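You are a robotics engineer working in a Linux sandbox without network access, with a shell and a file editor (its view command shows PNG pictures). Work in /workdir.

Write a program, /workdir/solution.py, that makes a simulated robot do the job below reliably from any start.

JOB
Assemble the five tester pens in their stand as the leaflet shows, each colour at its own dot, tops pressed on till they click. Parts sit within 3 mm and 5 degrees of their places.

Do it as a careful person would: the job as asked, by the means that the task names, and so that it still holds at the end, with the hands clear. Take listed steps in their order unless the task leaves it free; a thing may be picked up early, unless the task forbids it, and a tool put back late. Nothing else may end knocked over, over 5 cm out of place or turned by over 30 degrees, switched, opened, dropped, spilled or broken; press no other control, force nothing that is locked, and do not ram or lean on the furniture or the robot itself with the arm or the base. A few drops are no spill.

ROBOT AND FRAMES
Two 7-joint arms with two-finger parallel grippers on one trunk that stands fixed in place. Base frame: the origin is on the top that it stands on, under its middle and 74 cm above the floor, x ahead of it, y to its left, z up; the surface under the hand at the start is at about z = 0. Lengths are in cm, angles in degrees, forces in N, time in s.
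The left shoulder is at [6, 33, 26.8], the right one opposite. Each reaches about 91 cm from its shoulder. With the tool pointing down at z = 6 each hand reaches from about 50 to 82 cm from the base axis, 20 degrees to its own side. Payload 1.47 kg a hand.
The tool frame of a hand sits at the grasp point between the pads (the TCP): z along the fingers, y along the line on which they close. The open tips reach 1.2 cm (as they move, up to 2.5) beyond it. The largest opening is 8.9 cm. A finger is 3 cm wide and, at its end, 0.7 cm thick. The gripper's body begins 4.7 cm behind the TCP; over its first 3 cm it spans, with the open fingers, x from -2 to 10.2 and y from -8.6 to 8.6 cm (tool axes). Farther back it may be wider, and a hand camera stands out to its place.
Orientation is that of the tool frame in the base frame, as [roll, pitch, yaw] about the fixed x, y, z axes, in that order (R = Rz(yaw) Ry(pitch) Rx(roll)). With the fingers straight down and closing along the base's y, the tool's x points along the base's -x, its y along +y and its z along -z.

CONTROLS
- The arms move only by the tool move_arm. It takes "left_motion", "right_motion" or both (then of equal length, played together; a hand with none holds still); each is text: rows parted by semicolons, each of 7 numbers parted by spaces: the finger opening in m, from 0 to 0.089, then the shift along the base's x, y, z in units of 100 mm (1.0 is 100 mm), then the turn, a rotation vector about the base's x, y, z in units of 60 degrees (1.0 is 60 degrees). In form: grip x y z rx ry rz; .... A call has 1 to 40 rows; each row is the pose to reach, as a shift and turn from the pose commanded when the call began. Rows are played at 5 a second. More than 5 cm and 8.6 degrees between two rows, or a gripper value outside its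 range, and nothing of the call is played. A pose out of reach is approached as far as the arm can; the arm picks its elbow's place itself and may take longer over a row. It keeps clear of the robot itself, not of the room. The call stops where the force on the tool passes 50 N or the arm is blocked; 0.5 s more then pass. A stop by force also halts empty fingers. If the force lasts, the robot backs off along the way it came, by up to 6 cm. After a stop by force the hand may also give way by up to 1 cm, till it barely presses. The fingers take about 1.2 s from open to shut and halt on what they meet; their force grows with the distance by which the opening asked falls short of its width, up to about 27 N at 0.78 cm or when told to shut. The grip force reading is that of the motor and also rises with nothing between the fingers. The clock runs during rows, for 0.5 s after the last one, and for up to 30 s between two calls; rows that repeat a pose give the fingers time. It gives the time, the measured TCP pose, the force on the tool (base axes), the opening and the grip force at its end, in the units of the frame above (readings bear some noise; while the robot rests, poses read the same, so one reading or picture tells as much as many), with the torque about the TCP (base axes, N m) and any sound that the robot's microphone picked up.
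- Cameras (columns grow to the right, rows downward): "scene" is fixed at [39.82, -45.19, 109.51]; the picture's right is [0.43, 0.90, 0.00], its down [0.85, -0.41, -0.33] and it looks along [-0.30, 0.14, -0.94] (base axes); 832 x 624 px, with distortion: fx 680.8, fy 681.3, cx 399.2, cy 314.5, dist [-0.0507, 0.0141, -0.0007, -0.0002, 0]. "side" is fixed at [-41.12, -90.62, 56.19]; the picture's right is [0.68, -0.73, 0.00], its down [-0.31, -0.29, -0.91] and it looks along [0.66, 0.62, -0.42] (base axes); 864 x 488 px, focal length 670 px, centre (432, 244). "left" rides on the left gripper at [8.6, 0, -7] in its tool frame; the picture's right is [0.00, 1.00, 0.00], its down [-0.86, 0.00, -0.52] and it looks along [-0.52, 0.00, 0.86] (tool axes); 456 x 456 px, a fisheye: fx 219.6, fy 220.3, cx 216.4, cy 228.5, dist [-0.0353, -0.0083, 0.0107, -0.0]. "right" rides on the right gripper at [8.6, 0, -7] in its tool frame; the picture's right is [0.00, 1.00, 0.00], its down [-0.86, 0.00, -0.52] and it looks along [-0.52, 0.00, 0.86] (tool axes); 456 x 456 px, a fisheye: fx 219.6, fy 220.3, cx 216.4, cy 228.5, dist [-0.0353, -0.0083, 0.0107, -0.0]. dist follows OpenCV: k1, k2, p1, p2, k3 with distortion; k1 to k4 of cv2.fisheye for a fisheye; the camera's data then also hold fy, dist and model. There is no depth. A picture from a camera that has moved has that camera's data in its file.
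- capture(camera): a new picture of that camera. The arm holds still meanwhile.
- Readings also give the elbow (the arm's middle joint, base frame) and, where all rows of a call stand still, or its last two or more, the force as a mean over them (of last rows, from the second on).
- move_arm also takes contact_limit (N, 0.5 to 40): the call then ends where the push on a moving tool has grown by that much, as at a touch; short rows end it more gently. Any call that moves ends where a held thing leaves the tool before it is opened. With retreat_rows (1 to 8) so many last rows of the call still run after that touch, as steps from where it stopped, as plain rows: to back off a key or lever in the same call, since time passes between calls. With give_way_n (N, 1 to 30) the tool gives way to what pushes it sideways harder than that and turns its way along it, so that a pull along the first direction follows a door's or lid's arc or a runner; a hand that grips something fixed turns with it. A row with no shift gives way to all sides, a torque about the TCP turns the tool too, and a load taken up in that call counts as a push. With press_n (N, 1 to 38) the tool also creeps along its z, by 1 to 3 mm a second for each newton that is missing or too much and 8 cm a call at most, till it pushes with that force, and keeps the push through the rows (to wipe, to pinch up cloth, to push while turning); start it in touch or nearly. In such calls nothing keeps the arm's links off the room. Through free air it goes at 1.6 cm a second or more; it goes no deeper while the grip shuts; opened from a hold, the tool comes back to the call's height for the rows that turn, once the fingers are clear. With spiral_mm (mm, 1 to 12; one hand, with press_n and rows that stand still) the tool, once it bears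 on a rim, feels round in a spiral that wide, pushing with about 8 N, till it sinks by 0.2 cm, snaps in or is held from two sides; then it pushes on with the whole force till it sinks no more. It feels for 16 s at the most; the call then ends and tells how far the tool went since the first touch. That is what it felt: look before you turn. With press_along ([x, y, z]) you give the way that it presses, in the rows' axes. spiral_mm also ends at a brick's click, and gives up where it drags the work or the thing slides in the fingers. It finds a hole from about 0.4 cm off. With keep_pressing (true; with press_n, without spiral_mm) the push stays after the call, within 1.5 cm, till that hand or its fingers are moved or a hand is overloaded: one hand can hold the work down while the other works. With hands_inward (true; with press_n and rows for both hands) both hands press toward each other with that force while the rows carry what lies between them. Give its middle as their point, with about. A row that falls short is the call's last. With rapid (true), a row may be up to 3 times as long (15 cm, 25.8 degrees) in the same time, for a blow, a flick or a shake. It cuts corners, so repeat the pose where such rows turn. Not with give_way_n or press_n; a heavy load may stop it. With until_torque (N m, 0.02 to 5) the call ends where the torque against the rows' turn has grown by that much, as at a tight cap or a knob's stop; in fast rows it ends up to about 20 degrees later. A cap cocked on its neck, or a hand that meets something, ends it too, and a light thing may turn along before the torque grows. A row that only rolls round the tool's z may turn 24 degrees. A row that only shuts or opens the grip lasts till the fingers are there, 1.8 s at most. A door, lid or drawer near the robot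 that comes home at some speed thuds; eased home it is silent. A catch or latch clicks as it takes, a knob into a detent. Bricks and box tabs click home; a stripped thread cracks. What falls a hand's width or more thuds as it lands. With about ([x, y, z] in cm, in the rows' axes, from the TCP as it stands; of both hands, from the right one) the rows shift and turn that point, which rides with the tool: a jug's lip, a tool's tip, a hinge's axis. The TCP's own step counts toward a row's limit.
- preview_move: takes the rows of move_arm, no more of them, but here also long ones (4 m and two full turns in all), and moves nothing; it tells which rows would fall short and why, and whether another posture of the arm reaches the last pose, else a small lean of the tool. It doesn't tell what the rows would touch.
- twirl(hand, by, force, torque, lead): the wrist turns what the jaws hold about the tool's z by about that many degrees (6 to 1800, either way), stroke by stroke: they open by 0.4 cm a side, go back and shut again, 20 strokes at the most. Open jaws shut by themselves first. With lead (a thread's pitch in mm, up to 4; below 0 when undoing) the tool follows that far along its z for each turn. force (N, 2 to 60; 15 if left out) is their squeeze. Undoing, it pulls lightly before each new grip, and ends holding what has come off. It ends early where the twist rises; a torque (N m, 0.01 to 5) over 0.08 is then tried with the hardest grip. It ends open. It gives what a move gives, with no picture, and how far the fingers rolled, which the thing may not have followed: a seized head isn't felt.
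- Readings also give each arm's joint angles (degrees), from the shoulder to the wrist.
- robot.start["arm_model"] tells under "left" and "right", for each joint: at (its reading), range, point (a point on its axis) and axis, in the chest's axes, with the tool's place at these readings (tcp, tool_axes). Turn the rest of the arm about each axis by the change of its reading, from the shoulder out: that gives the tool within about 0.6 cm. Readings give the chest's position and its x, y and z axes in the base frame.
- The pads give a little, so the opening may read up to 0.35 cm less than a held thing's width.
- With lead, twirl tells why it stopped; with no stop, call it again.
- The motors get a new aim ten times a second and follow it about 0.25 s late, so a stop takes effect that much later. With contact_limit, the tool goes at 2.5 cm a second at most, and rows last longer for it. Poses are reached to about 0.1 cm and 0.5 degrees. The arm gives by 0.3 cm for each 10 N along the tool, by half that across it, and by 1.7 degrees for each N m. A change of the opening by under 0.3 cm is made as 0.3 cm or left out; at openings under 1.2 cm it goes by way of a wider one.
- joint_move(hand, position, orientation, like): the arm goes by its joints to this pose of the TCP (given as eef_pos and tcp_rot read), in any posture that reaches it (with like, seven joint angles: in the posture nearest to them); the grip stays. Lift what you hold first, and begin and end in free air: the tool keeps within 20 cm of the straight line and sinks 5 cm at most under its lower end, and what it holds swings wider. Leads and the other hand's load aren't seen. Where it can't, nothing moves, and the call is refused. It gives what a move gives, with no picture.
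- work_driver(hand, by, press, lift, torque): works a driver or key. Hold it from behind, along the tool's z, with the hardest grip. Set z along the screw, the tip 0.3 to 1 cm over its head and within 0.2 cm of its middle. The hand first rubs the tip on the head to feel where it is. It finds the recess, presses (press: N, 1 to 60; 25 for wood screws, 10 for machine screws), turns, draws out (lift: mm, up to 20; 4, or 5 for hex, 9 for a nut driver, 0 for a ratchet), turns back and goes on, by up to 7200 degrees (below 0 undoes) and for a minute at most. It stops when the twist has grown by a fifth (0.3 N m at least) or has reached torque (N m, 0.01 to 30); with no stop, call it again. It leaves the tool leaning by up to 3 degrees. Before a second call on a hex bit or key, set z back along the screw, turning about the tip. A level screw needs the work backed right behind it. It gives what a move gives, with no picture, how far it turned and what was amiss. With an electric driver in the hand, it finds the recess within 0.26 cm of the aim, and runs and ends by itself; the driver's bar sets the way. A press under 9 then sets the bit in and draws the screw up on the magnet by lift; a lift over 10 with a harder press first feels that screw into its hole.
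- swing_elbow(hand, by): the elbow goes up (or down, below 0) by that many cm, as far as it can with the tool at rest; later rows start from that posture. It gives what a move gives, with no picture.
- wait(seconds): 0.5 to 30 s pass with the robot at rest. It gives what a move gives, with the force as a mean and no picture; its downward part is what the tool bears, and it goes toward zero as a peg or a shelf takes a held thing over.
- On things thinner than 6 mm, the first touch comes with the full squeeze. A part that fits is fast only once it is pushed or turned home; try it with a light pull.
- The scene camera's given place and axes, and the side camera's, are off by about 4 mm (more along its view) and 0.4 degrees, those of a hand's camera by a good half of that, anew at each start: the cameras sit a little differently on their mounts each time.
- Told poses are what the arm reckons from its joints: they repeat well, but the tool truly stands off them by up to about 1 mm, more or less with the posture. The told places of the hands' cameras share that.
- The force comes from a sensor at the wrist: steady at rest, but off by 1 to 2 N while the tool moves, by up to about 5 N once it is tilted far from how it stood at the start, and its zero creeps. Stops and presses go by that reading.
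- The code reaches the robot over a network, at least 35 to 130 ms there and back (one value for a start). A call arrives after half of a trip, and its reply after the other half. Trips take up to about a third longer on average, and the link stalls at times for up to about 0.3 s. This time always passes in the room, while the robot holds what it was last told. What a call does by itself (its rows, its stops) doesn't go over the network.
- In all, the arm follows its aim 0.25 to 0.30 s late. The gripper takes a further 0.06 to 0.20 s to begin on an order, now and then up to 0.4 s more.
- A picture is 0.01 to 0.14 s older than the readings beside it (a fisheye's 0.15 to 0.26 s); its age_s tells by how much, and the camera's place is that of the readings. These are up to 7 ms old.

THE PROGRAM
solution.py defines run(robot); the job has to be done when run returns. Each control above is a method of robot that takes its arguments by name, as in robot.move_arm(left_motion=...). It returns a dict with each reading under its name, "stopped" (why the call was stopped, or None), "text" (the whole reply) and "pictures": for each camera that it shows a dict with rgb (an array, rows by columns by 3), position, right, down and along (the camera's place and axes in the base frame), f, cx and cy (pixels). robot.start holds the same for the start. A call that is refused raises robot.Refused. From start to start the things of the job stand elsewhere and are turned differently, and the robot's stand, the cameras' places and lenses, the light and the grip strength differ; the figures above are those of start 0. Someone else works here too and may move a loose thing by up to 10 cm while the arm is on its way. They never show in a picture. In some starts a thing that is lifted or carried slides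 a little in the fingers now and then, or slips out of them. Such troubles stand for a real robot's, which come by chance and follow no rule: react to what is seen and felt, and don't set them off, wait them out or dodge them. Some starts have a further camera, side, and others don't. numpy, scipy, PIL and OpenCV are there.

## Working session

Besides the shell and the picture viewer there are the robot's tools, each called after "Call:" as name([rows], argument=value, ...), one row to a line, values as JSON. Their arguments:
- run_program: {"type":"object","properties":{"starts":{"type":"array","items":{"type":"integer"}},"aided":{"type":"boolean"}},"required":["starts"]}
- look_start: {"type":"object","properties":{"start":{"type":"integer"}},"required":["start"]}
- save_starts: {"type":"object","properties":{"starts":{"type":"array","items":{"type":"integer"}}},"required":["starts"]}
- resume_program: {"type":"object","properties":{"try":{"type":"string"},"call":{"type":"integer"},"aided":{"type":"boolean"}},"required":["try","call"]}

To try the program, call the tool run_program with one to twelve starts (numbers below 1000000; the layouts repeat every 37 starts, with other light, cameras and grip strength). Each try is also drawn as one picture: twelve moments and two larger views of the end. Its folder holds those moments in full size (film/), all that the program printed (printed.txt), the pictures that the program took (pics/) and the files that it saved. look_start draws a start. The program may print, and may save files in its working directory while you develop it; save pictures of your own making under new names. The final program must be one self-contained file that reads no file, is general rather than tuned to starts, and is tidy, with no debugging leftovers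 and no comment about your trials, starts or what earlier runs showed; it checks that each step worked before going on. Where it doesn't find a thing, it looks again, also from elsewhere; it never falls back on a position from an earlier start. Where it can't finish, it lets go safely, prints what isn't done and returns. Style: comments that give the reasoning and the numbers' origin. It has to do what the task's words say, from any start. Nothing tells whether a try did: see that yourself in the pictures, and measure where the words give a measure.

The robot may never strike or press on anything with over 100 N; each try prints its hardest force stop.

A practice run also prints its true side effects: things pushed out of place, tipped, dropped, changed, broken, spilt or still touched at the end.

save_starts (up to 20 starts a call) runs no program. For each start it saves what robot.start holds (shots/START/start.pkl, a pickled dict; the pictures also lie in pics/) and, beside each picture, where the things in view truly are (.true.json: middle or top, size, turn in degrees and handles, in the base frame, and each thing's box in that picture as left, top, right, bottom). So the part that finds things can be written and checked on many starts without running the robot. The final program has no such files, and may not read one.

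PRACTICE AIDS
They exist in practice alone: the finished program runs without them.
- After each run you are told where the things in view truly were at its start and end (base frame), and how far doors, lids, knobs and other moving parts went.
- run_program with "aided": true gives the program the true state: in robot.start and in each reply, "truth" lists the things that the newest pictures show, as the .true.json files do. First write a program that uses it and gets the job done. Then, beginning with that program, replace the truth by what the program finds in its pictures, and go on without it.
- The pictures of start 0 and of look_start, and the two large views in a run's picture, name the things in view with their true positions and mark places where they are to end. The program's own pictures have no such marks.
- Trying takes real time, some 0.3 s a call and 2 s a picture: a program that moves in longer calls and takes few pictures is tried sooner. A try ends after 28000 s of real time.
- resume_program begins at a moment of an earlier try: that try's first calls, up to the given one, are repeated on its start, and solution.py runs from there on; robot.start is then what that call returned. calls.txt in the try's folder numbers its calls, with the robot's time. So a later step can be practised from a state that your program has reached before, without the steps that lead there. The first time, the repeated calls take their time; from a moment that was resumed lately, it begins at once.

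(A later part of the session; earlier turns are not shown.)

View /workdir/runs/058_start324/film.png

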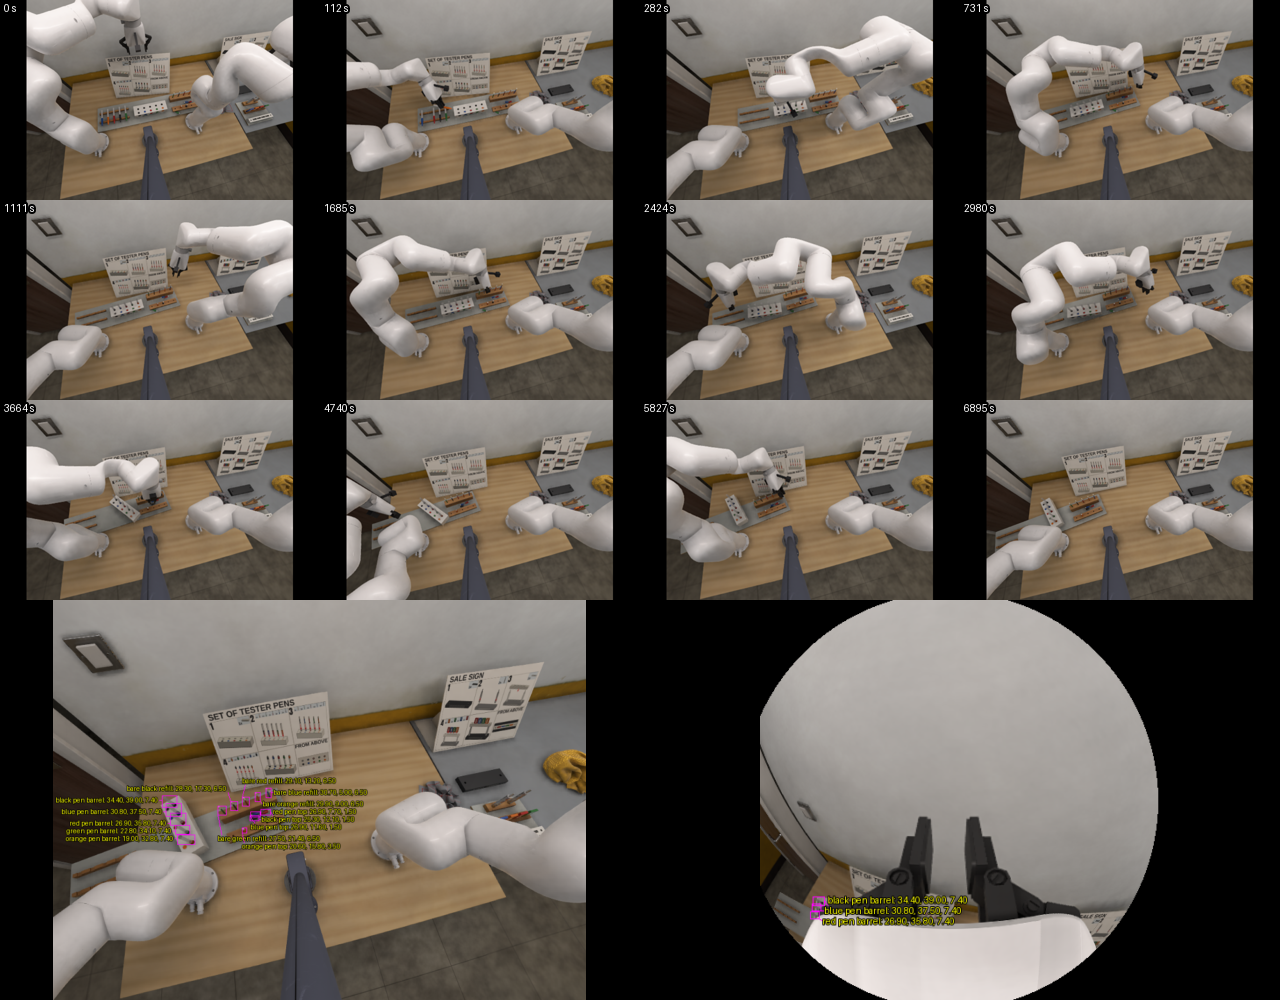

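```bash
cd /workdir && cat src/00_head.py src/10_geometry.py src/20_body.py src/30_motion.py
```

```text
"""Assembles five tester pens in their stand: all barrels, then all refills, then all tops, each colour at its dot.

Everything is found with the hand cameras, which are first calibrated on the stand's holes and dots; parts are matched
as coloured cylinders. Models of the arms and fingers give each part a hold from which the same hand can stand it in
its place, and one that lies in a corner is first lifted or pushed into the open. Openings are found by feel, tops are
pressed until their click is heard, and the pens are then looked over and stood straight. After a step that fails the
hands are cleared, the part is looked for again and another hold is tried.

Lengths are in cm, angles in degrees and forces in N, in the base frame unless said otherwise.
"""
import collections
import functools
import itertools

import cv2
import numpy as np
from scipy import ndimage
from scipy.optimize import least_squares
from scipy.spatial.transform import Rotation
# ---------------------------------------------------------------- geometry

UP = np.array([0.0, 0.0, 1.0])


def unit(v):
    v = np.asarray(v, float)
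    return v / np.maximum(np.linalg.norm(v, axis=-1, keepdims=True), 1e-12)


def turn(axis, degrees):
    return Rotation.from_rotvec(unit(axis) * np.radians(degrees)).as_matrix()


def heading(degrees):
    return np.stack(np.broadcast_arrays(np.cos(np.radians(degrees)), np.sin(np.radians(degrees)), 0.0), -1)


def bearing(v):
    return np.degrees(np.arctan2(v[1], v[0]))


def tool_axes(z, x):
    """The tool's orientation with the fingers along z and the camera's side toward x."""
    z = unit(z)
    x = unit(np.asarray(x, float) - z * np.dot(x, z))
    return np.column_stack([x, np.cross(z, x), z])


def angle_between(Ra, Rb):
    return np.degrees(Rotation.from_matrix(Ra @ Rb.T).magnitude())


class Box:
    def __init__(self, centre, axes, size):
        self.centre, self.axes, self.half = np.asarray(centre, float), axes, np.asarray(size, float) / 2
        self.bound = np.linalg.norm(self.half)

    def distance(self, points):
        d = np.abs((points - self.centre) @ self.axes) - self.half
        outside = np.maximum(d, 0)
        return np.sqrt(np.einsum('...i,...i', outside, outside)) + np.minimum(d.max(-1), 0)

    def hides(self, points, eye):
        """Whether the box lies between the eye and each point."""
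        start, ray = (eye - self.centre) @ self.axes, (points - eye) @ self.axes + 1e-9
        a, b = (-self.half - start) / ray, (self.half - start) / ray
        enters, leaves = np.minimum(a, b).max(-1), np.maximum(a, b).min(-1)
        return (enters < leaves) & (enters < 1) & (leaves > 0)


class Rod:
    """A cylinder with flat ends from a to b."""

    def __init__(self, a, b, radius):
        a, b = np.asarray(a, float), np.asarray(b, float)
        self.centre, self.axis, self.radius = (a + b) / 2, unit(b - a), radius
        self.half = np.linalg.norm(b - a) / 2
        self.bound = self.half + radius

    def distance(self, points):
        d = points - self.centre
        s = d @ self.axis
        across = np.sqrt(np.maximum(np.einsum('...i,...i', d, d) - s * s, 0)) - self.radius
        along = np.abs(s) - self.half
        return np.hypot(np.maximum(across, 0), np.maximum(along, 0)) + np.minimum(np.maximum(across, along), 0)

    def hides(self, points, eye):
        axes = tool_axes(self.axis, eye - self.centre)
        return Box(self.centre, axes, 2 * np.array([self.radius, self.radius, self.half])).hides(points, eye)


class Place:
    """A level frame."""

    def __init__(self, origin, yaw):
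        self.origin, self.yaw, self.axes = np.asarray(origin, float), yaw, turn(UP, yaw)

    def at(self, points):
        return self.origin + points @ self.axes.T

    def box(self, centre, size):
        return Box(self.at(centre), self.axes, size)

    def moved(self, change):
        return Place(self.origin + change[:3], self.yaw + change[3])

    def grid(self, half_x, half_y, pitch):
        x, y = (np.arange(-round(half / pitch), round(half / pitch) + 1) * pitch for half in (half_x, half_y))
        return self.at(np.stack(np.broadcast_arrays(x[:, None], y, 0), -1))


def ramp(x, low, high):
    return np.clip((x - low) / (high - low), 0, 1)


def clearance(solids, points, radii):
    """The least gap between the solids and each set of balls (sets x balls x 3)."""
    gap = np.full(points.shape[:-1], 99.0)
    for solid in solids:
        gap = np.minimum(gap, solid.distance(points))
    return (gap - radii).min(-1)
# ---------------------------------------------------------------- the robot's body

# Balls that cover the right arm, fitted to its outline in the cameras; the left arm is its mirror image.
# Each row: link, place from the shoulder with all joints at zero, radius.
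ARM_BALLS = np.array([
    (0, 0, 0, -24, 5.5), (0, 0, 0, -18, 4.8), (0, 0, 0, -12, 5.0),
    (1, 0, 0, -6, 5.2), (1, 0, -2.5, 0, 5.5), (1, 0, 3, 0, 5.5),
    (2, 0, 7.5, 0, 5.2), (2, 0, 7.5, 6, 4.8), (2, 0, 3.5, 12, 5.2), (2, 0, -2, 12, 5.2), (2, 0, 0, 17, 5.0),
    (3, 0, 0, 22, 5.0), (3, 5.25, 2.5, 29.3, 5.0), (3, 5.25, -2.5, 29.3, 5.0),
    (4, 5.25, -7, 29.3, 4.6), (4, 2, -7.5, 34, 4.2), (4, -2.5, -7, 38, 4.5), (4, -2.5, 0, 38, 4.8),
    (4, -2.5, 0, 44, 4.6),
    (5, -2.5, 0, 49, 4.6), (5, -2.5, -4, 54, 3.6), (5, -2.5, -7, 58.5, 3.2), (5, -2.5, -6.5, 63.55, 4.2),
    (6, -2.5, -1, 63.55, 4.4), (6, -2.5, 4, 63.55, 4.4), (6, -10.1, 0, 61, 4.5), (6, -10.1, 0, 67, 4.3),
    (7, -10.1, 0, 72, 4.2)])
# The gripper's housing, its connector box, and the camera on its bracket (tool frame: x, y, z, radius).
PALM_BALLS = np.array([
    (0, 0, -6.7, 2.3), (0, 3.2, -6.7, 2.3), (0, -3.2, -6.7, 2.3), (0, 2.3, -10, 3.4), (0, -2.3, -10, 3.4),
    (0, 0, -13.5, 4.3), (-4.2, 1, -10, 2.3), (-4.2, -1, -10, 2.3), (6, 0, -11.3, 1.3), (9.3, 0, -8.2, 2.6)])
# One finger: x, distance outward from its pad, z from its tip, radius. It is 0.7 cm thick at the tip and
# 1.35 cm from 1.2 cm back. Bare points let the corners come within a millimetre of the work.
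FINGER_POINTS = np.array(
    [(x, out, z, 0) for x in np.linspace(-1.5, 1.5, 7) for z, thick in ((0, 0.7), (-0.6, 0.85)) for out in (0, thick)]
    + [(x, out, z, 0) for x in np.linspace(-1.5, 1.5, 5) for out in (0, 1.35) for z in (-1.2, -2.1, -3.0, -3.9)])
KNUCKLE_BALLS = np.array([(0.5, 0.9, -5.0, 1.05), (-0.5, 0.9, -5.0, 1.05), (0, 2.6, -5.6, 1.2), (0, 3.9, -6.8, 1.4)])
FINGER_BALLS = np.array([(x, 0.55, z, 0.95) for x in (-0.8, 0.8) for z in (-0.7, -2.1, -3.5)])
# The camera mast between the arms, with the bracket at its foot and the head on top.
MAST = [Box([1, 0, 6.5], np.eye(3), [19, 11, 13]), Rod([0, 0, 10], [-20, 0, 75], 2.5),
        Box([-14, 0, 78], np.eye(3), [16, 24, 14])]
# The room that the robot itself keeps free of its grippers around each arm's foot (from preview_move).
FEET = [Rod([6, y, -20], [6, y, top], radius) for y in (-33, 33) for top, radius in ((9.5, 8.0), (25, 7.2))]
CAMERA_PLACE, WIDEST = np.array([8.6, 0.0, -7.0]), 8.9


def finger_reach(opening):
    """How far the tips stand beyond the TCP: they swing on 5.5 cm links, from 2.5 cm to 1.2 cm when open."""
    return np.sqrt(5.5 ** 2 - (opening / 2 - 0.9) ** 2) - 3.0


def both_fingers(shape, opening):
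    """The points of both fingers in the tool frame, for one opening or for each of several."""
    one = shape + np.stack(np.broadcast_arrays(0, opening / 2, finger_reach(opening), 0), -1)[..., None, :]
    return np.concatenate([one, one * [1, -1, 1, 1]], -2)


def hand_balls(opening):
    return np.vstack([PALM_BALLS, both_fingers(np.vstack([KNUCKLE_BALLS, FINGER_BALLS]), opening)])


def placed(points, positions, orientations):
    """Points of the tool frame in the base frame, for each of several tool poses."""
    return points[..., :3] @ np.swapaxes(orientations, -1, -2) + positions[..., None, :]


class Arm:
    """Kinematics of one arm, for many postures at once (rows of seven joint angles)."""

    def __init__(self, model, chest):
        R, t, points, axes = np.eye(3), np.zeros(3), [], []
        for axis, point, at in zip(model['axis'], model['point'], model['at']):
            points.append(R @ point + t)
            axes.append(R @ unit(axis))
            back = turn(axis, -at)
            R, t = R @ back, t + R @ (point - back @ point)
        self.points, self.axes = np.array(points) + chest, np.array(axes)
        self.tcp = R @ model['tcp'] + t + chest
        self.tool = Rotation.from_matrix(R @ np.transpose(model['tool_axes'])).as_matrix()
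        self.low, self.high = np.transpose(model['range'])
        self.cross = np.array([np.cross(np.eye(3), axis) for axis in self.axes])
        self.mirror = np.sign(self.axes[0, 2])
        self.link = ARM_BALLS[:, 0].astype(int)
        self.balls = self.points[0] + ARM_BALLS[:, 1:4] * [1, self.mirror, 1]

    def frames(self, q):
        q = np.radians(np.atleast_2d(q))[..., None, None]
        steps = np.eye(3) + np.sin(q) * self.cross + (1 - np.cos(q)) * (self.cross @ self.cross)
        R, t = np.empty((len(q), 8, 3, 3)), np.zeros((len(q), 8, 3))
        R[:, 0] = np.eye(3)
        for i, point in enumerate(self.points):
            R[:, i + 1] = R[:, i] @ steps[:, i]
            t[:, i + 1] = t[:, i] + R[:, i] @ point - R[:, i + 1] @ point
        return R, t

    def pose(self, q):
        R, t = self.frames(q)
        return R[:, 7] @ self.tcp + t[:, 7], R[:, 7] @ self.tool

    def jacobian(self, q):
        """Also the pose. A radian of turn is weighed as 20 cm, the length of the hand."""
        R, t = self.frames(q)
        position = R[:, 7] @ self.tcp + t[:, 7]
        axes = np.einsum('nkij,kj->nki', R[:, :7], self.axes)
        points = np.einsum('nkij,kj->nki', R[:, :7], self.points) + t[:, :7]
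        J = np.concatenate([np.cross(axes, position[:, None] - points), 20 * axes], 2)
        return J, position, R[:, 7] @ self.tool

    def solve(self, positions, orientations, q, steps=30):
        """Damped least squares from the postures q. Gives the postures and which of them reach their pose."""
        q = np.array(np.atleast_2d(q), float)
        for _ in range(steps):
            J, position, R = self.jacobian(q)
            twist = Rotation.from_matrix(orientations @ np.swapaxes(R, 1, 2)).as_rotvec()
            error = np.hstack([positions - position, 20 * twist])
            if np.abs(error).max() < 0.01:
                break
            step = np.degrees(J @ np.linalg.solve(np.swapaxes(J, 1, 2) @ J + np.eye(6), error[..., None]))[..., 0]
            step *= np.minimum(1, 25 / np.maximum(np.abs(step).max(1), 1e-9))[:, None]
            q = np.clip(q + step, self.low, self.high)
        return q, np.linalg.norm(error, axis=1) < 0.06

    def slack(self, q):
        """Degrees left to the nearest joint limit."""
        return np.minimum(q - self.low, self.high - q).min(-1)

    def agility(self, q):
        """The least speed of the tool per joint speed (cm a radian); it goes to zero at a singular posture."""
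        J = self.jacobian(q)[0]
        return np.sqrt(np.maximum(np.linalg.eigvalsh(np.swapaxes(J, 1, 2) @ J)[:, 0], 0))

    def body(self, q, on_tool):
        """Centres and radii of the arm's balls, followed by those that ride on the tool."""
        R, t = self.frames(q)
        arm = np.einsum('nkij,kj->nki', R[:, self.link], self.balls) + t[:, self.link]
        tool = placed(on_tool, R[:, 7] @ self.tcp + t[:, 7], R[:, 7] @ self.tool)
        return np.concatenate([arm, tool], 1), np.concatenate([ARM_BALLS[:, 4], on_tool[:, 3]])

    def own_gap(self, centres, radii):
        """The least gap between links of this arm that can fold against each other, beyond what the robot itself
        insists on: 0.7 cm at the hand and 2.2 cm at the forearm."""
        link = np.concatenate([self.link, np.full(len(radii) - len(self.link), 8)])
        i, j = np.nonzero((link[:, None] <= 2) & (link >= 5) | (link[:, None] <= 4) & (link == 8))
        least = radii[i] + radii[j] + np.where(link[j] == 8, 0.7, 2.2)
        return (np.linalg.norm(centres[:, i] - centres[:, j], axis=-1) - least).min(-1)
# ---------------------------------------------------------------- moving

class Trouble(Exception):
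    """A step did not work out; the caller may look again and retry."""


class Balls:
    def __init__(self, centres, radii):
        self.centres, self.radii = centres, radii

    def distance(self, points):
        squared = (np.einsum('...i,...i', points, points)[..., None] - 2 * points @ self.centres.T
                   + np.einsum('ki,ki->k', self.centres, self.centres))
        return (np.sqrt(np.maximum(squared, 0)) - self.radii).min(-1)


def apart(a, b):
    """How far postures differ, in degrees weighed by how much of the arm each joint moves."""
    return np.linalg.norm((a - b) * [1.5, 1.5, 1, 1.2, 0.6, 0.6, 0.4], axis=-1)


def passable(a, b, fit):
    return fit(np.linspace(a, b, int(apart(a, b) / 2) + 3)[1:-1]).all()


def join_postures(start, goal, fit, random):
    """A chain of postures with only fit ones between them, or None. Two trees grow from the ends in turn, toward
    each other and toward chance postures ever farther from the straight way."""
    trees = [[start]], [[goal]]
    for growth in range(160):
        tree, other = trees[growth % 2], trees[1 - growth % 2]
        noise = random.normal(0, min(15 + 2 * growth, 90), (12, 7)) * random.uniform(0.2, 1, (12, 1))
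        chance = start + random.uniform(-0.3, 1.3, (12, 1)).clip(0, 1) * (goal - start) + noise
        aims = np.vstack([chain[-1] for chain in other[-6:]] + [chance])
        tips = np.array([chain[-1] for chain in tree])
        nearest = apart(aims[:, None], tips).argmin(1)
        shares = np.minimum(np.arange(2, 50, 2) / (apart(aims, tips[nearest])[:, None] + 1e-9), 1)
        ways = tips[nearest, None] + shares[..., None] * (aims - tips[nearest])[:, None]
        clear = np.cumprod(fit(ways.reshape(-1, 7)).reshape(shares.shape), 1).sum(1)
        for k, met in enumerate(other[-6:]):
            if clear[k] == shares.shape[1] and shares[k, -1] == 1:
                return (tree[nearest[k]] + met[::-1])[::1 - growth % 2 * 2]
        tree += [tree[nearest[k]] + [ways[k, clear[k] - 2]] for k in np.nonzero(clear > 2)[0][::-1]]
    return None


def shortened(chain, fit, random):
    """Cuts the chain's corners wherever that is clear, and then leaves out the postures that aren't needed."""
    for _ in range(40):
        i, j = np.sort(random.integers(1, len(chain), 2))
        a, b = (chain[k] + random.random() * (chain[k - 1] - chain[k]) for k in (i, j))
        if i < j and passable(a, b, fit):
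            chain = chain[:i] + [a, b] + chain[j:]
    kept = [0]
    while kept[-1] < len(chain) - 1:
        kept.append(next(k for k in range(len(chain) - 1, 0, -1)
                         if k == kept[-1] + 1 or passable(chain[kept[-1]], chain[k], fit)))
    return [chain[k] for k in kept]


class Hand:
    """One arm with its gripper and camera. `readings` is shared by both hands; `held` is the part in the fingers,
    in the tool frame."""

    # Resting posture: drawn back over its own foot with the hand 65 cm up, above the other arm's work.
    REST = np.array([15.0, -45.0, 0.0, 105.0, 0.0, 40.0, 0.0])

    def __init__(self, robot, side, readings):
        self.robot, self.side, self.readings = robot, side, readings
        self.arm = Arm(robot.start['arm_model'][side], np.array(robot.start['chest position']))
        self.opening = min(readings[side + '_width'], WIDEST)
        self.held, self.grip, self.other = None, 0, None
        self.mount, self.white = np.zeros(6), np.ones(3)
        self.random, self.heard = np.random.default_rng(0), ''

    position = property(lambda self: np.array(self.readings[self.side + '_eef_pos']))
    R = property(lambda self: Rotation.from_euler('xyz', self.readings[self.side + '_tcp_rot'], True).as_matrix())
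    q = property(lambda self: np.array(self.readings[self.side + '_joint angles']))
    width = property(lambda self: self.readings[self.side + '_width'])
    parked = property(lambda self: np.abs(self.q - self.REST).max() < 12)
    load = property(lambda self: self.held.in_room(self.position, self.R))

    def shape(self):
        """Balls that cover the gripper and what it carries."""
        return np.vstack([hand_balls(max(self.opening, self.width))] + ([self.held.balls()] if self.held else []))

    def as_solid(self, q):
        centres, radii = self.arm.body(q, hand_balls(self.opening))
        return Balls(centres[0], radii)

    def gaps(self, q, on_tool, solids, other_q=None):
        """The least gap to the things around, the mast, the other arm and itself, for each posture. The robot
        halts some way off its own body, so those gaps count as less."""
        centres, radii = self.arm.body(q, on_tool)
        other = self.other.as_solid(self.other.q if other_q is None else other_q)
        free = np.count_nonzero(self.arm.link <= 1)
        around, body = (clearance(these, centres[:, free:], radii[free:]) for these in (solids, MAST + [other]))
        return np.min([around, body - 1.5, self.arm.own_gap(centres, radii)], 0)

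    def shift(self, shift, twist=np.zeros(3), step=2.5, rest=1, **options):
        """Goes straight by `shift` in rows of `step` cm (6 degrees at most) and stands for `rest` rows."""
        count = int(np.clip(np.ceil(max(np.linalg.norm(shift) / step, np.linalg.norm(twist) / 6)), 1, 40 - rest))
        shares = np.minimum(np.arange(1, count + rest + 1) / count, 1)
        rows = '; '.join(' '.join('%.5f' % v for v in [self.opening / 100, *(shift * s / 10), *(twist * s / 60)])
                         for s in shares)
        try:
            reply = self.robot.move_arm(**{self.side + '_motion': rows}, **options)
        except self.robot.Refused as refusal:
            raise Trouble('a move was refused: %s' % refusal)
        self.readings.update(reply)
        self.heard += ' '.join(line for line in reply['text'].splitlines() if line.startswith('heard'))
        return reply

    def reach(self, position, R, **options):
        """A straight move through free air, which has to arrive."""
        twist = Rotation.from_matrix(R @ self.R.T).as_rotvec(degrees=True)
        reply = self.shift(position - self.position, twist * (np.linalg.norm(twist) > 0.3), **options)
        if reply['stopped'] or np.linalg.norm(self.position - position) > 0.5 or angle_between(self.R, R) > 2.5:
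            raise Trouble('the %s hand was stopped short' % self.side)

    def aim(self, point, target):
        """Brings a point of the tool frame to the target. Joint friction leaves each move about 0.05 cm off,
        so smaller errors are not worth a further move."""
        for _ in range(3):
            error = target - self.position - self.R @ point
            if np.linalg.norm(error[:2]) < 0.06 and abs(error[2]) < 0.15:
                break
            self.shift(error * (1 if np.linalg.norm(error) > 0.2 else 0.8), step=1.5)

    def set_opening(self, opening):
        if abs(opening - self.opening) > 0.05:
            self.opening = opening
            self.shift(np.zeros(3), rest=3)

    def look(self):
        """A picture is up to 0.26 s old, so the arm first has to stand still."""
        self.robot.wait(seconds=0.5)
        picture = self.robot.capture(camera=self.side)['pictures'][self.side]
        return View(picture, gripper_outline(self.position, self.R, self.width), self.mount, self.white)

    def route(self, goal, solids, detour):
        """Postures from here to the goal whose straight joint moves keep 2.2 cm clear, or less near an end that is
        itself closer. They go round singular postures, where the robot refuses joint moves, and straighten the wrist
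        only high above everything, as the robot may then swing into another posture than the one asked."""
        ends, shape = np.array([self.q, goal]), self.shape()
        gaps, agility = self.gaps(ends, shape, solids) - 0.3, min(3.5, 0.85 * self.arm.agility(ends).min())
        bend = min(18, 0.85 * np.abs(ends[:, 5]).min())

        def fit(q):
            need, (x, _, z) = np.minimum(2.2, (gaps + 0.02 * apart(q[:, None], ends)).min(1)), self.arm.pose(q)[0].T
            return ((self.gaps(q, shape, solids) > need) & (self.arm.agility(q) > agility) & (self.arm.slack(q) > -0.5)
                    & (x > -15) & ((z > 32) | (np.abs(q[:, 5]) > bend)))

        if not detour and passable(*ends, fit):
            return list(ends)
        chain = join_postures(*ends, fit, self.random)
        if chain is None:
            raise Trouble('no free way for the %s arm' % self.side)
        return chain if detour else shortened(chain, fit, self.random)

    def travel(self, goal, solids):
        """Moves by the joints along a planned route, in legs so short that the arm takes them straight.
        Where a leg is refused or ends in another posture, a new route with shorter legs is planned from there."""
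        for attempt, longest in enumerate((45, 25, 15, 15, 45)):
            nodes = self.route(goal, solids, detour=attempt > 1)
            legs = [a + share * (b - a) for a, b in zip(nodes, nodes[1:]) for share in np.linspace(
                0, 1, 1 + int(np.ceil(np.abs((b - a) * [1, 1, 1, 1, 0.8, 0.8, 0.5]).max() / longest - 0.01)))[1:]]
            if all(self.joint_step(q) for q in legs):
                return
        raise Trouble('the %s arm did not arrive' % self.side)

    def joint_step(self, q):
        position, R = (v[0] for v in self.arm.pose(q))
        try:
            reply = self.robot.joint_move(hand=self.side, position=position.tolist(), like=q.tolist(),
                                          orientation=Rotation.from_matrix(R).as_euler('xyz', True).tolist())
        except self.robot.Refused:
            return False
        self.readings.update(reply)
        if reply['stopped']:
            raise Trouble('the %s arm was stopped on its way' % self.side)
        return np.abs(self.q - q).max() < 20

    def postures(self, stations, R, on_tool, solids, seeds):
        """Postures for several tool poses, each to be taken through its stations (poses x stations x 3).

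        Gives for each pose and seed the posture at the first station and a cost (inf where it won't do).
        Room to the joint limits matters: near one the controller throws the elbow about to get further.
        A wrist bent backward is slow to get into and out of.
        """
        arm, count = self.arm, len(R)
        stations, R = np.repeat(stations, seeds, 0), np.repeat(R, seeds, 0)
        wrist = stations[:, -1] - 25 * R[:, :, 2] - arm.points[0]
        toward = arm.mirror * np.degrees(np.arctan2(wrist[:, 1], wrist[:, 0]))
        q = self.random.normal([0, -10, 0, 125, 0, 60, 0], [30, 20, 0, 15, 60, 35, 110], (len(R), 7))
        q[:, 2] = -q[:, 0]
        q[:, 0] += toward
        q[::seeds] = self.q
        q, cost = np.clip(q, arm.low + 10, arm.high - 10), np.zeros(len(R))
        live = np.arange(len(R))
        for k in range(stations.shape[1] - 1, -1, -1):
            last = k == stations.shape[1] - 1
            found, reached = arm.solve(stations[live, k], R[live], q[live], 30 if last else 8)
            good = reached & (arm.slack(found) > 4) & (last | (np.abs(found - q[live]).max(1) < 35))
            live, found = live[good], found[good]
            if not len(live):
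                break
            gap, agility = self.gaps(found, on_tool, solids, self.REST), arm.agility(found)
            strain = (np.maximum(0, 1 - arm.slack(found) / 25) ** 2 * 3 + np.maximum(0, 1 - gap / 5) ** 2 * 3
                      + np.maximum(0, 1 - agility / 8) ** 2 * 3 + np.maximum(0, np.abs(found[:, 1]) - 60) / 60
                      + 0.7 * (found[:, 5] < 0))
            q[live], cost[live] = found, np.maximum(cost[live], strain)
            live = live[(gap > 0.8) & (agility > 3)]
            if not len(live):
                break
        result = np.full(len(R), np.inf)
        result[live] = cost[live]
        return q.reshape(count, seeds, 7), result.reshape(count, seeds)
```

```bash
cd /workdir && cat src/40_parts.py src/45_kit.py src/70_bench.py
```

```text
# ---------------------------------------------------------------- the parts

COLOURS = ('black', 'blue', 'red', 'green', 'orange')
# Each part as cylinders (from, to, radius) along its axis, counted from the end that points down in the pen.
# The last one is white or clear, the others have the pen's colour. All sizes are measured in rectified pictures.
SHAPES = {'barrel': ((0, 1.0, 0.35), (1.0, 2.0, 0.48), (2.0, 5.7, 0.62), (5.7, 11.8, 0.58)),
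          'refill': ((0.6, 9.0, 0.23), (9.0, 10.5, 0.3)),
          'top': ((0, 0.8, 0.4), (0.8, 2.8, 0.65), (2.8, 3.6, 0.43))}


class Part:
    def __init__(self, kind, colour, tip, axis):
        self.kind, self.colour, self.tip, self.axis = kind, colour, np.asarray(tip, float), unit(axis)
        self.length, self.radius = SHAPES[kind][-1][1], max(r for _, _, r in SHAPES[kind])

    key = property(lambda self: (self.kind, self.colour))
    name = property(lambda self: '%s %s' % (self.colour, self.kind))
    centre = property(lambda self: self.at(self.length / 2))
    upright = property(lambda self: self.axis[2] > 0.9)

    def at(self, along):
        return self.tip + np.multiply.outer(along, self.axis)

    def placed(self, tip, axis):
        return Part(self.kind, self.colour, tip, axis)

    def in_tool(self, position, R):
        return self.placed((self.tip - position) @ R, self.axis @ R)

    def in_room(self, position, R):
        return self.placed(position + R @ self.tip, R @ self.axis)

    def moved(self, change, pivot, axes=np.eye(3)):
        """Shifted, and turned about the pivot, by six figures (cm and degrees) in the given axes."""
        R = Rotation.from_rotvec(axes @ change[3:], degrees=True).as_matrix()
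        return self.placed(pivot + R @ (self.tip - pivot) + axes @ change[:3], R @ self.axis)

    def solids(self):
        return [Rod(self.at(a), self.at(b), r) for a, b, r in SHAPES[self.kind]]

    def outline(self):
        """Points round a lying part as it is seen from above, counted from its middle."""
        aside = unit(np.cross(UP, self.axis))
        return np.array([self.at(s) + k * r * aside for a, b, r in SHAPES[self.kind] for s in np.linspace(a, b, 5)
                         for k in (-1, 1)]) - self.centre

    def balls(self):
        along = np.linspace(0.3, self.length - 0.3, int(self.length) + 2)
        return np.column_stack([self.at(along), np.full(len(along), self.radius + 0.1)])
# ---------------------------------------------------------------- the kit

# The stand, from the middle of its top: five holes and, 2.8 cm beside them, five coloured dots.
ROW = np.arange(2, -3, -1) * 4.2
HOLES, DOTS = (np.array([(x, y, 0) for y in ROW]) for x in (0.8, -2.0))
DISCS, DISC_RADIUS = np.vstack([HOLES, DOTS]), 0.67
STAND = np.array([7.0, 23.0, 5.0])
# The board, from the middle of its top, with the wooden pieces on it (middle, size): the tops' rack, the refills'
# block and the barrels' two rails.
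BOARD = np.array([18.0, 77.0, 0.9])
WOOD = (((-4.25, -26, 0.8), (3.5, 21, 1.6)), ((3.75, -26, 2.1), (3.5, 21, 4.2)),
        ((-3.0, 26, 0.8), (1.2, 21, 1.6)), ((3.5, 26, 0.8), (1.2, 21, 1.6)))
# Where the middle one of five parts is kept on the board: its tip and its axis.
KEPT = {'barrel': ((-5.8, 26, 1.8), (1, 0, 0)), 'refill': ((3.75, -26, 0.4), UP), 'top': ((-4.25, -26, 0.8), UP)}
# Height over the stand's top of each fitted part's tip, and of the rim that it goes through.
SEAT = {'barrel': -4.4, 'refill': -4.3, 'top': 6.6}
RIM = {'barrel': 0.0, 'refill': 7.4, 'top': 7.4}


class Surroundings:
    """What may stand around the free zones: nothing steeper than 2 in 1, nor higher than the leaflet (27 cm)."""

    def __init__(self, *zones):
        self.zones = [Rod([6, y, -200], [6, y, 200], 16) for y in (-33, 33)] + list(zones)

    def outside(self, points):
        return np.min([zone.distance(points) for zone in self.zones], 0)

    def distance(self, points):
        return np.maximum(points[..., 2] - 27, (points[..., 2] - 2 * self.outside(points)) / np.sqrt(5))

    def admit(self, point):
        """Where a part is seen lying in the open, there is room for the fingers too."""
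        if self.outside(point) > -3:
            self.zones.append(Rod(point - 200 * UP, point + 200 * UP, 4))


def wall(direction, distance):
    """Everything beyond that distance along a level direction."""
    return Box(np.multiply(direction, distance + 100), tool_axes(UP, direction), [200, 600, 600])


def room_around(board):
    """The arms stay low only over the board and toward the robot, as the leaflet stands 1.5 cm behind it and other
    work beside it. They also keep from the wall behind the table and from the doorway beyond its left end."""
    x, y, _ = board.origin
    return [Surroundings(board.box([-39.7, 0, 0], [100, 99, 400])), wall([1, 0, 0], x + 36), wall([0, 1, 0], 62),
            Box([x + 46, y + 111, 0], np.eye(3), [100, 100, 400])]


class Kit:
    """Where the board and the stand are. `order` names the colour of each dot."""

    def __init__(self, board, stand, order):
        self.board, self.stand, self.order = board, stand, order

    table = property(lambda self: Box((self.board.origin[2] - BOARD[2] - 5) * UP, np.eye(3), [400, 400, 10]))
    plate = property(lambda self: self.board.box(-BOARD[2] / 2 * UP, BOARD))
    holder = property(lambda self: self.stand.box(-STAND[2] / 2 * UP, STAND))
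    wood = property(lambda self: [self.board.box(*piece) for piece in WOOD])
    walls = property(lambda self: [self.holder] + self.wood)
    solids = property(lambda self: [self.table, self.plate] + self.walls)

    def hole(self, colour):
        return self.stand.at(HOLES[self.order.index(colour)])

    def fitted(self, kind, colour):
        return Part(kind, colour, self.hole(colour) + SEAT[kind] * UP, UP)

    def slots(self, kind, colour):
        tip, axis = KEPT[kind]
        return [Part(kind, colour, self.board.at(np.add(tip, [0, y, 0])), self.board.axes @ axis) for y in ROW]

    def spots(self):
        """Flat places to lay a part on: on the table at the board's ends and on the robot's side, and between the
        emptied rails."""
        ends = (-11, 42.5), (-3, 42.5), (1, 46.5), (5, 42.5)
        spots = self.board.at(np.array([(x, side * y, 0) for x, y in ends for side in (-1, 1)]
                                       + [(-13.5, y, 0) for y in range(-32, 33, 16)] + [(0.25, 22, 0), (0.25, 30, 0)]))
        return spots[clearance(FEET + MAST, spots[:, None], 0) > 8]

    def floor(self, points):
        """The height of what a lying part rests on at these points; on the rails that is their notches."""
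        height = np.full(points.shape[:-1], self.board.origin[2] - BOARD[2])
        for box, notch in zip([self.plate] + self.walls, (0, 0, 0, 0, 0.4, 0.4)):
            over = (np.abs((points - box.centre) @ box.axes) < box.half)[..., :2].all(-1)
            height = np.where(over, np.maximum(height, box.centre[2] + box.half[2] - notch), height)
        return height

    def loose(self, part):
        """Whether the part lies or stands about, rather than in a hole or on a pen."""
        return not part.upright or abs(part.tip[2] - self.floor(part.tip)) < 0.2

    def lying(self, kind, colour, middle, yaw):
        """The part as it comes to rest there: at the slope that brings its middle lowest."""
        part = Part(kind, colour, middle, heading(yaw))
        along, radius = np.array([(s, r) for a, b, r in SHAPES[kind] for s in np.linspace(a + 0.15, b - 0.15, 7)]).T
        along -= part.length / 2
        slopes = np.radians(np.arange(-30, 31))[:, None]
        # A step too high to lean on is a wall, and the part's end only seems to be over it.
        floor, level = self.floor(part.at(along)), self.floor(part.tip)
        floor[floor > level + 0.3 * part.length] = level
        heights = (floor + radius * np.cos(slopes) - along * np.sin(slopes)).max(1)
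        best = np.argmin(heights + 0.02 * np.abs(slopes[:, 0]))
        axis = part.axis * np.cos(slopes[best]) + UP * np.sin(slopes[best])
        return part.placed([*middle[:2], heights[best]] - axis * part.length / 2, axis)
# ---------------------------------------------------------------- knowing where things are

# Until the kit is found the arms keep high, and within the room that they start in.
UNSEEN_ROOM = [Surroundings(), wall([1, 0, 0], 55), Box([68, 92, 0], np.eye(3), [100, 100, 400]), wall([0, 1, 0], 62)]
# Places along the board over which the right and the left hand look.
BOARD_ENDS = (-17, -27, -38), (21, 31)
PARTS = list(itertools.product(SHAPES, COLOURS))


def pen(colour):
    return [(kind, colour) for kind in SHAPES]


class Bench:
    """The kit and the parts as last seen, and the looking that keeps them up to date. Parts go by (kind, colour).
    `unsure` are those to look at closely before reaching for them, `upright` the pens that were stood straight,
    and `doubtful` says that the whole board needs another look."""

    def __init__(self, robot):
        readings = dict(robot.start)
        self.hands = left, right = [Hand(robot, side, readings) for side in ('left', 'right')]
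        left.other, right.other = right, left
        self.kit, self.room, self.stand_on_board, self.doubtful = None, UNSEEN_ROOM, None, False
        self.board_home, self.parts, self.last_seen, self.setbacks = None, {}, {}, collections.Counter()
        self.fitted, self.unsure, self.upright = set(), set(), set()

    def things(self, *but):
        """What stands on the board and the table, without the given parts."""
        return self.kit.walls + [solid for key, part in self.parts.items() if key not in but for solid in part.solids()]

    def obstacles(self, *but):
        return self.room + ([self.kit.table, self.kit.plate] + self.things(*but) if self.kit else [])

    def around(self, part, *but):
        """The obstacles for fingers at this part. What it lies on counts as 0.35 cm lower, as that height is well
        known and the fingertips have to come close to it."""
        floor = 0 if part.upright else part.centre[2] - part.radius + 0.2
        return [Box(solid.centre - 0.35 * UP, solid.axes, 2 * solid.half)
                if isinstance(solid, Box) and solid.centre[2] + solid.half[2] < floor else solid
                for solid in self.obstacles(*but)]

    def loose_near(self, point, reach):
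        return [key for key, part in self.parts.items()
                if self.kit.loose(part) and np.linalg.norm((part.centre - point)[:2]) < reach]

    def go(self, hand, q):
        """One arm works at a time, while the other rests."""
        if not hand.other.parked:
            hand.other.travel(Hand.REST, self.obstacles())
        hand.travel(q, self.obstacles())

    def look_at(self, points, distance, direction=-UP, hands=None, unlike=()):
        """A view of the points along about that direction, if possible with the hand that is at work and with the
        tool turned unlike the given orientations. They show clear of the fingers, above the picture's middle."""
        points, sight = np.atleast_2d(points), tool_axes([-0.3, 0, 0.95], [1, 0, 0])
        swerves = [np.zeros(3)], [0.35 * heading(a) for a in range(0, 360, 90)]
        for hand, swerve in itertools.product(hands or sorted(self.hands, key=lambda hand: hand.parked), swerves):
            directions = np.repeat(unit(unit(direction) + swerve), 24, 0)
            R = np.array([tool_axes(d, heading(15 * k) + 1e-3 * UP) @ sight.T for k, d in enumerate(directions)])
            eyes = points.mean(0) - distance * directions
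            q, cost = hand.postures((eyes - R @ CAMERA_PLACE)[:, None], R, hand.shape() + [0, 0, 0, 1.5],
                                    self.obstacles(), 8)
            hidden = np.array([sum(solid.hides(points, eye).sum() for solid in self.kit.walls) if self.kit else 0
                               for eye in eyes])
            novelty = np.array([min([90] + [angle_between(r, u) for u in unlike]) for r in R])
            cost = cost + np.linalg.norm(q - hand.q, axis=-1) / 150 + (hidden - novelty / 30)[:, None]
            if np.isfinite(cost.min()):
                self.go(hand, q[np.unravel_index(cost.argmin(), cost.shape)])
                return [hand.look()]
        return []

    def look_along(self, places):
        return [view for y in places for view in self.look_at(self.kit.board.at(np.array([-0.5, y, 0])), 24)]

    def find_kit(self, hand):
        views = []
        for x, y in ((28, -14), (28, 4), (20, -26), (20, 14), (36, -6)):
            views += self.look_at(np.array([x, y, 0]), 44, hands=[hand])
            stand = len(views) > 1 and find_stand(views, [28, -5, BOARD[2] + STAND[2]], 28)
            if stand:
                hand.white = stand_white(views, stand)
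                board = find_board([view.retuned(hand.mount, hand.white) for view in views], stand)
                if board:
                    self.kit, self.room = Kit(board, stand, None), room_around(board)
                    return
        raise Trouble('the stand and its board are not to be seen')

    def tune(self, hand):
        """Calibrates the hand's camera on the stand, from above and from both ends with the tool turned each time."""
        views, turns = [], []
        for direction in ([0, 0, -1], [0, 0.6, -1], [0, -0.6, -1], [0, 0, -1], [0.4, 0.3, -1], [-0.4, -0.3, -1]):
            views += self.look_at(self.kit.stand.origin + 0.1 * UP, 20, direction, [hand], turns)
            turns.append(hand.R)
            found = len(views) >= 4 and calibrate(views, self.kit.stand)
            if found:
                hand.mount, self.kit.stand = found
                hand.white = stand_white(views, self.kit.stand)
                return [view.retuned(hand.mount, hand.white) for view in views]
        raise Trouble('the %s camera could not be calibrated' % hand.side)

    def survey(self):
        self.kit, self.room = None, UNSEEN_ROOM
        for hand in self.hands:
            if hand.position[2] < 33:
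                hand.shift((33 - hand.position[2]) * UP)
        self.find_kit(self.hands[1])
        # The tall refills have to be avoided before it is known which is which.
        self.parts = {('refill', colour): self.kit.slots('refill', colour)[k] for k, colour in enumerate(COLOURS)}
        above, views, heights = [], [], []
        for hand, end in zip(self.hands[::-1], BOARD_ENDS):
            above += self.tune(hand)
            heights.append(self.kit.stand.origin[2])
            views += self.look_along(end)
        self.kit.board.origin[2] = np.mean(heights) - STAND[2]
        self.kit.order = [COLOURS[k] for k in dot_colours(above, self.kit.stand).argmax(1)]
        if len(set(self.kit.order)) < 5 or refine_board(views + above, self.kit) < 200:
            raise Trouble('the kit does not look as the leaflet shows it')
        self.board_home, self.stand_on_board = self.kit.board.origin, self.kit.stand
        self.room, self.parts = room_around(self.kit.board), {}
        self.update(views, PARTS)

    def review(self):
        """Looks over the whole board again. It slides at a push of some 5 N, and takes the stand along."""
        self.find_stand_again()
        views = self.look_along(BOARD_ENDS[1][::-1] + (0,) + BOARD_ENDS[0])
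        board, before = self.kit.board, self.stand_on_board
        swing = self.kit.stand.yaw - before.yaw
        origin = self.kit.stand.origin + turn(UP, swing) @ (board.origin - before.origin)
        kits = [Kit(guess, self.kit.stand, self.kit.order) for guess in (board, Place(origin, board.yaw + swing))]
        self.kit = max(kits, key=lambda kit: refine_board(views, kit))
        self.update(views, [key for key in PARTS if key not in self.fitted])
        self.stand_on_board, self.doubtful = self.kit.stand, False

    def update(self, views, keys, least=FOUND):
        """Looks for these parts where they were, then in their slots, then anywhere in view. The best matches
        claim their places first, and an unsure part claims none; only a sure match may lie across parts of other
        colours. A part is forgotten when its place shows bare."""
        aside = self.unsure.union(keys) - self.fitted
        solids, found = self.things(*aside), []
        claims = [part for key, part in self.parts.items() if key not in aside]

        def fits(guesses):
            return [settle(views, part, self.kit, solids) for part in guesses
                    if (likeness(views, part, solids) or 0) > 0.15]

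        for key in keys:
            before = self.parts.get(key)
            if not views or before and likeness(views, before, solids) is None:
                continue
            if before:
                self.last_seen[key] = self.parts.pop(key).centre
            own = fits([before] if before else [])
            for guess in (lambda: self.kit.slots(*key), lambda: lying_guesses(views, *key, self.kit)):
                if not any(score > (FOUND if part.upright else SURELY_FOUND) for score, part in own):
                    own += fits(guess())
            found += own
        for score, part in sorted(found, key=lambda match: -match[0]):
            spine = part.at(np.linspace(0.2, 0.8, 7) * part.length)
            taken = [solid for other in claims if score < SURELY_FOUND or other.colour == part.colour
                     for solid in other.solids()]
            free = clearance(taken + ([] if part.upright else self.kit.walls), spine, 0) > 0
            if score > least and free and part.key not in self.parts:
                self.parts[part.key] = part
                claims.append(part)
                self.room[0].admit(part.centre)
                if part.kind == 'top' and self.kit.loose(part):
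                    self.unsure.add(part.key)

    def search(self, key):
        """Looks where the part was last and then all along the board and the table before it, from above and from
        both sides. Short of a sure match, the best one of all views is taken. A part that was lost right over its
        own opening may have dropped into that; as a barrel or a top is checked there later, that is tried first."""
        board, views = self.kit.board, []
        near = self.last_seen.get(key, board.at(np.array(KEPT[key[0]][0]))) * [1, 1, 0]
        for lean, rows in ((0, (0, -14)), (0.5, (0,)), (-0.4, (0,))):
            spots = [board.at(np.array([x, y, 0])) for x in rows for y in range(-42, 43, 14)]
            for spot in sorted([near] + spots, key=lambda spot: np.linalg.norm(spot - near)):
                views += self.look_at(spot + 6 * lean * board.axes[:, 0], 26, lean * board.axes[:, 0] - UP)
                self.update(views[-1:], [key], SURELY_FOUND)
                if key in self.parts:
                    return
        over_opening = np.hypot(*(near - self.kit.hole(key[1]))[:2]) < 1
        self.update(views, [key], SURELY_FOUND if over_opening and key[0] != 'refill' else FOUND)
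        if key not in self.parts:
            if over_opening:
                self.parts[key] = self.kit.fitted(*key)
                self.fitted.add(key)
            raise Trouble('the %s %s is not to be seen' % key[::-1])

    def inspect(self, key):
        """Makes sure of a part's place, and after a setback also of how high it lies. Which way round a top lies
        shows reliably only from about 18 cm."""
        for _ in range(3):
            if key not in self.parts:
                self.search(key)
            part = self.parts[key]
            spine = part.at(np.array([0.1, 0.5, 0.9]) * part.length)
            distance, direction = (24, 0.4 * self.kit.board.axes[:, 1] - UP) if part.upright else (18, -UP)
            self.update(self.look_at(spine, distance, direction), [key])
            if key in self.parts and np.linalg.norm(self.parts[key].centre - part.centre) < 3:
                if self.setbacks[key] >= 1 and not self.parts[key].upright:
                    self.inspect_height(key)
                self.unsure.discard(key)
                return
        raise Trouble('the %s does not show plainly' % part.name)

    def inspect_height(self, key):
        part = self.parts[key]
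        spine, aside = part.at(np.array([0.1, 0.5, 0.9]) * part.length), unit(np.cross(UP, part.axis))
        views = self.look_at(spine, 20, 0.5 * aside - UP) + self.look_at(spine, 20, -0.5 * aside - UP)
        if len(views) == 2:
            self.parts[key] = propped(views, part, self.things(key))

    def glance(self, hand, part):
        """The part's exact place as seen from just above it, where the arm's own errors cancel out; None if the
        picture says that it is gone. A thin or standing part scores low from so near."""
        views, solids = [hand.look()], self.things(part.key)
        seen = fit_part(views, part, solids, (0.12, 0.12, 0, 0, 0, 0) if part.upright else (0.2, 0.2, 0, 0, 0, 3))
        score = likeness(views, seen, solids)
        if score is None:
            return part
        there = score > (0.18 if part.upright or part.kind == 'refill' else 0.42)
        return seen if there and np.linalg.norm(seen.centre - part.centre) < 0.6 else None

    def pen_views(self):
        """Views of the pens from the dots' side and from both ends. Each is set right by the stand that it shows,
        which takes out the arm's own errors."""
        views, known = [], self.kit.stand
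        for direction in ([0.7, 0, -1], [0.2, -0.45, -1], [0.2, 0.45, -1]):
            for view in self.look_at(known.origin + 5 * UP, 21, known.axes @ direction):
                stand = self.stand_in(view)
                if self.unmoved(stand):
                    swing = known.axes @ stand.axes.T
                    view.place, view.axes = known.origin + swing @ (view.place - stand.origin), swing @ view.axes
                    views.append(view)
        return views

    def off_seat(self, key, views):
        """How far a fitted part shows off its seat, or None where it doesn't show there."""
        seat, solids = self.kit.fitted(*key), self.things(*pen(key[1]))
        fits = [fit_part(views, seat.placed(seat.tip + rise * UP, UP), solids, (0.3, 0.3, 0.3, 0, 0, 0))
                for rise in (0, 1.2, 2.4)]
        scores = [likeness(views, fit, solids) or 0 for fit in fits]
        return fits[np.argmax(scores)].tip - seat.tip if max(scores) > 0.4 else None

    def stand_in(self, view):
        solids = self.things()[1:] + [solid for hand in self.hands if hand.held for solid in hand.load.solids()]
        return locate_stand(view, self.kit, self.kit.stand, solids)

    def unmoved(self, stand):
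        """Places found by one arm differ by up to 0.25 cm from posture to posture."""
        return stand and np.linalg.norm(stand.at(HOLES) - self.kit.stand.at(HOLES), axis=1).max() < 0.35

    def find_stand_again(self, hands=None):
        """Whether the stand has moved. Its place stays as it is if a view bears it out, else is the mean of three."""
        before, found = self.kit.stand, []
        for direction in ([0.3, 0, -1], [0.3, 0.5, -1], [0.3, -0.5, -1], [0, 0, -1], [0, 0.5, -1], [0, -0.5, -1]):
            for view in self.look_at(before.origin + 0.1 * UP, 26, before.axes @ direction, hands):
                stand = self.stand_in(view) or locate_stand(view, self.kit, find_stand([view], before.origin, 12), ())
                if self.unmoved(stand):
                    return False
                found += [stand] if stand else []
            if len(found) == 3:
                break
        if not found:
            raise Trouble('the stand is not to be seen')
        self.kit.stand = Place(np.mean([stand.origin for stand in found], 0),
                               bearing(sum(stand.axes[:, 0] for stand in found)))
        self.parts.update({key: self.kit.fitted(*key) for key in self.fitted})
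        self.doubtful, self.upright = True, set()
        return True
```

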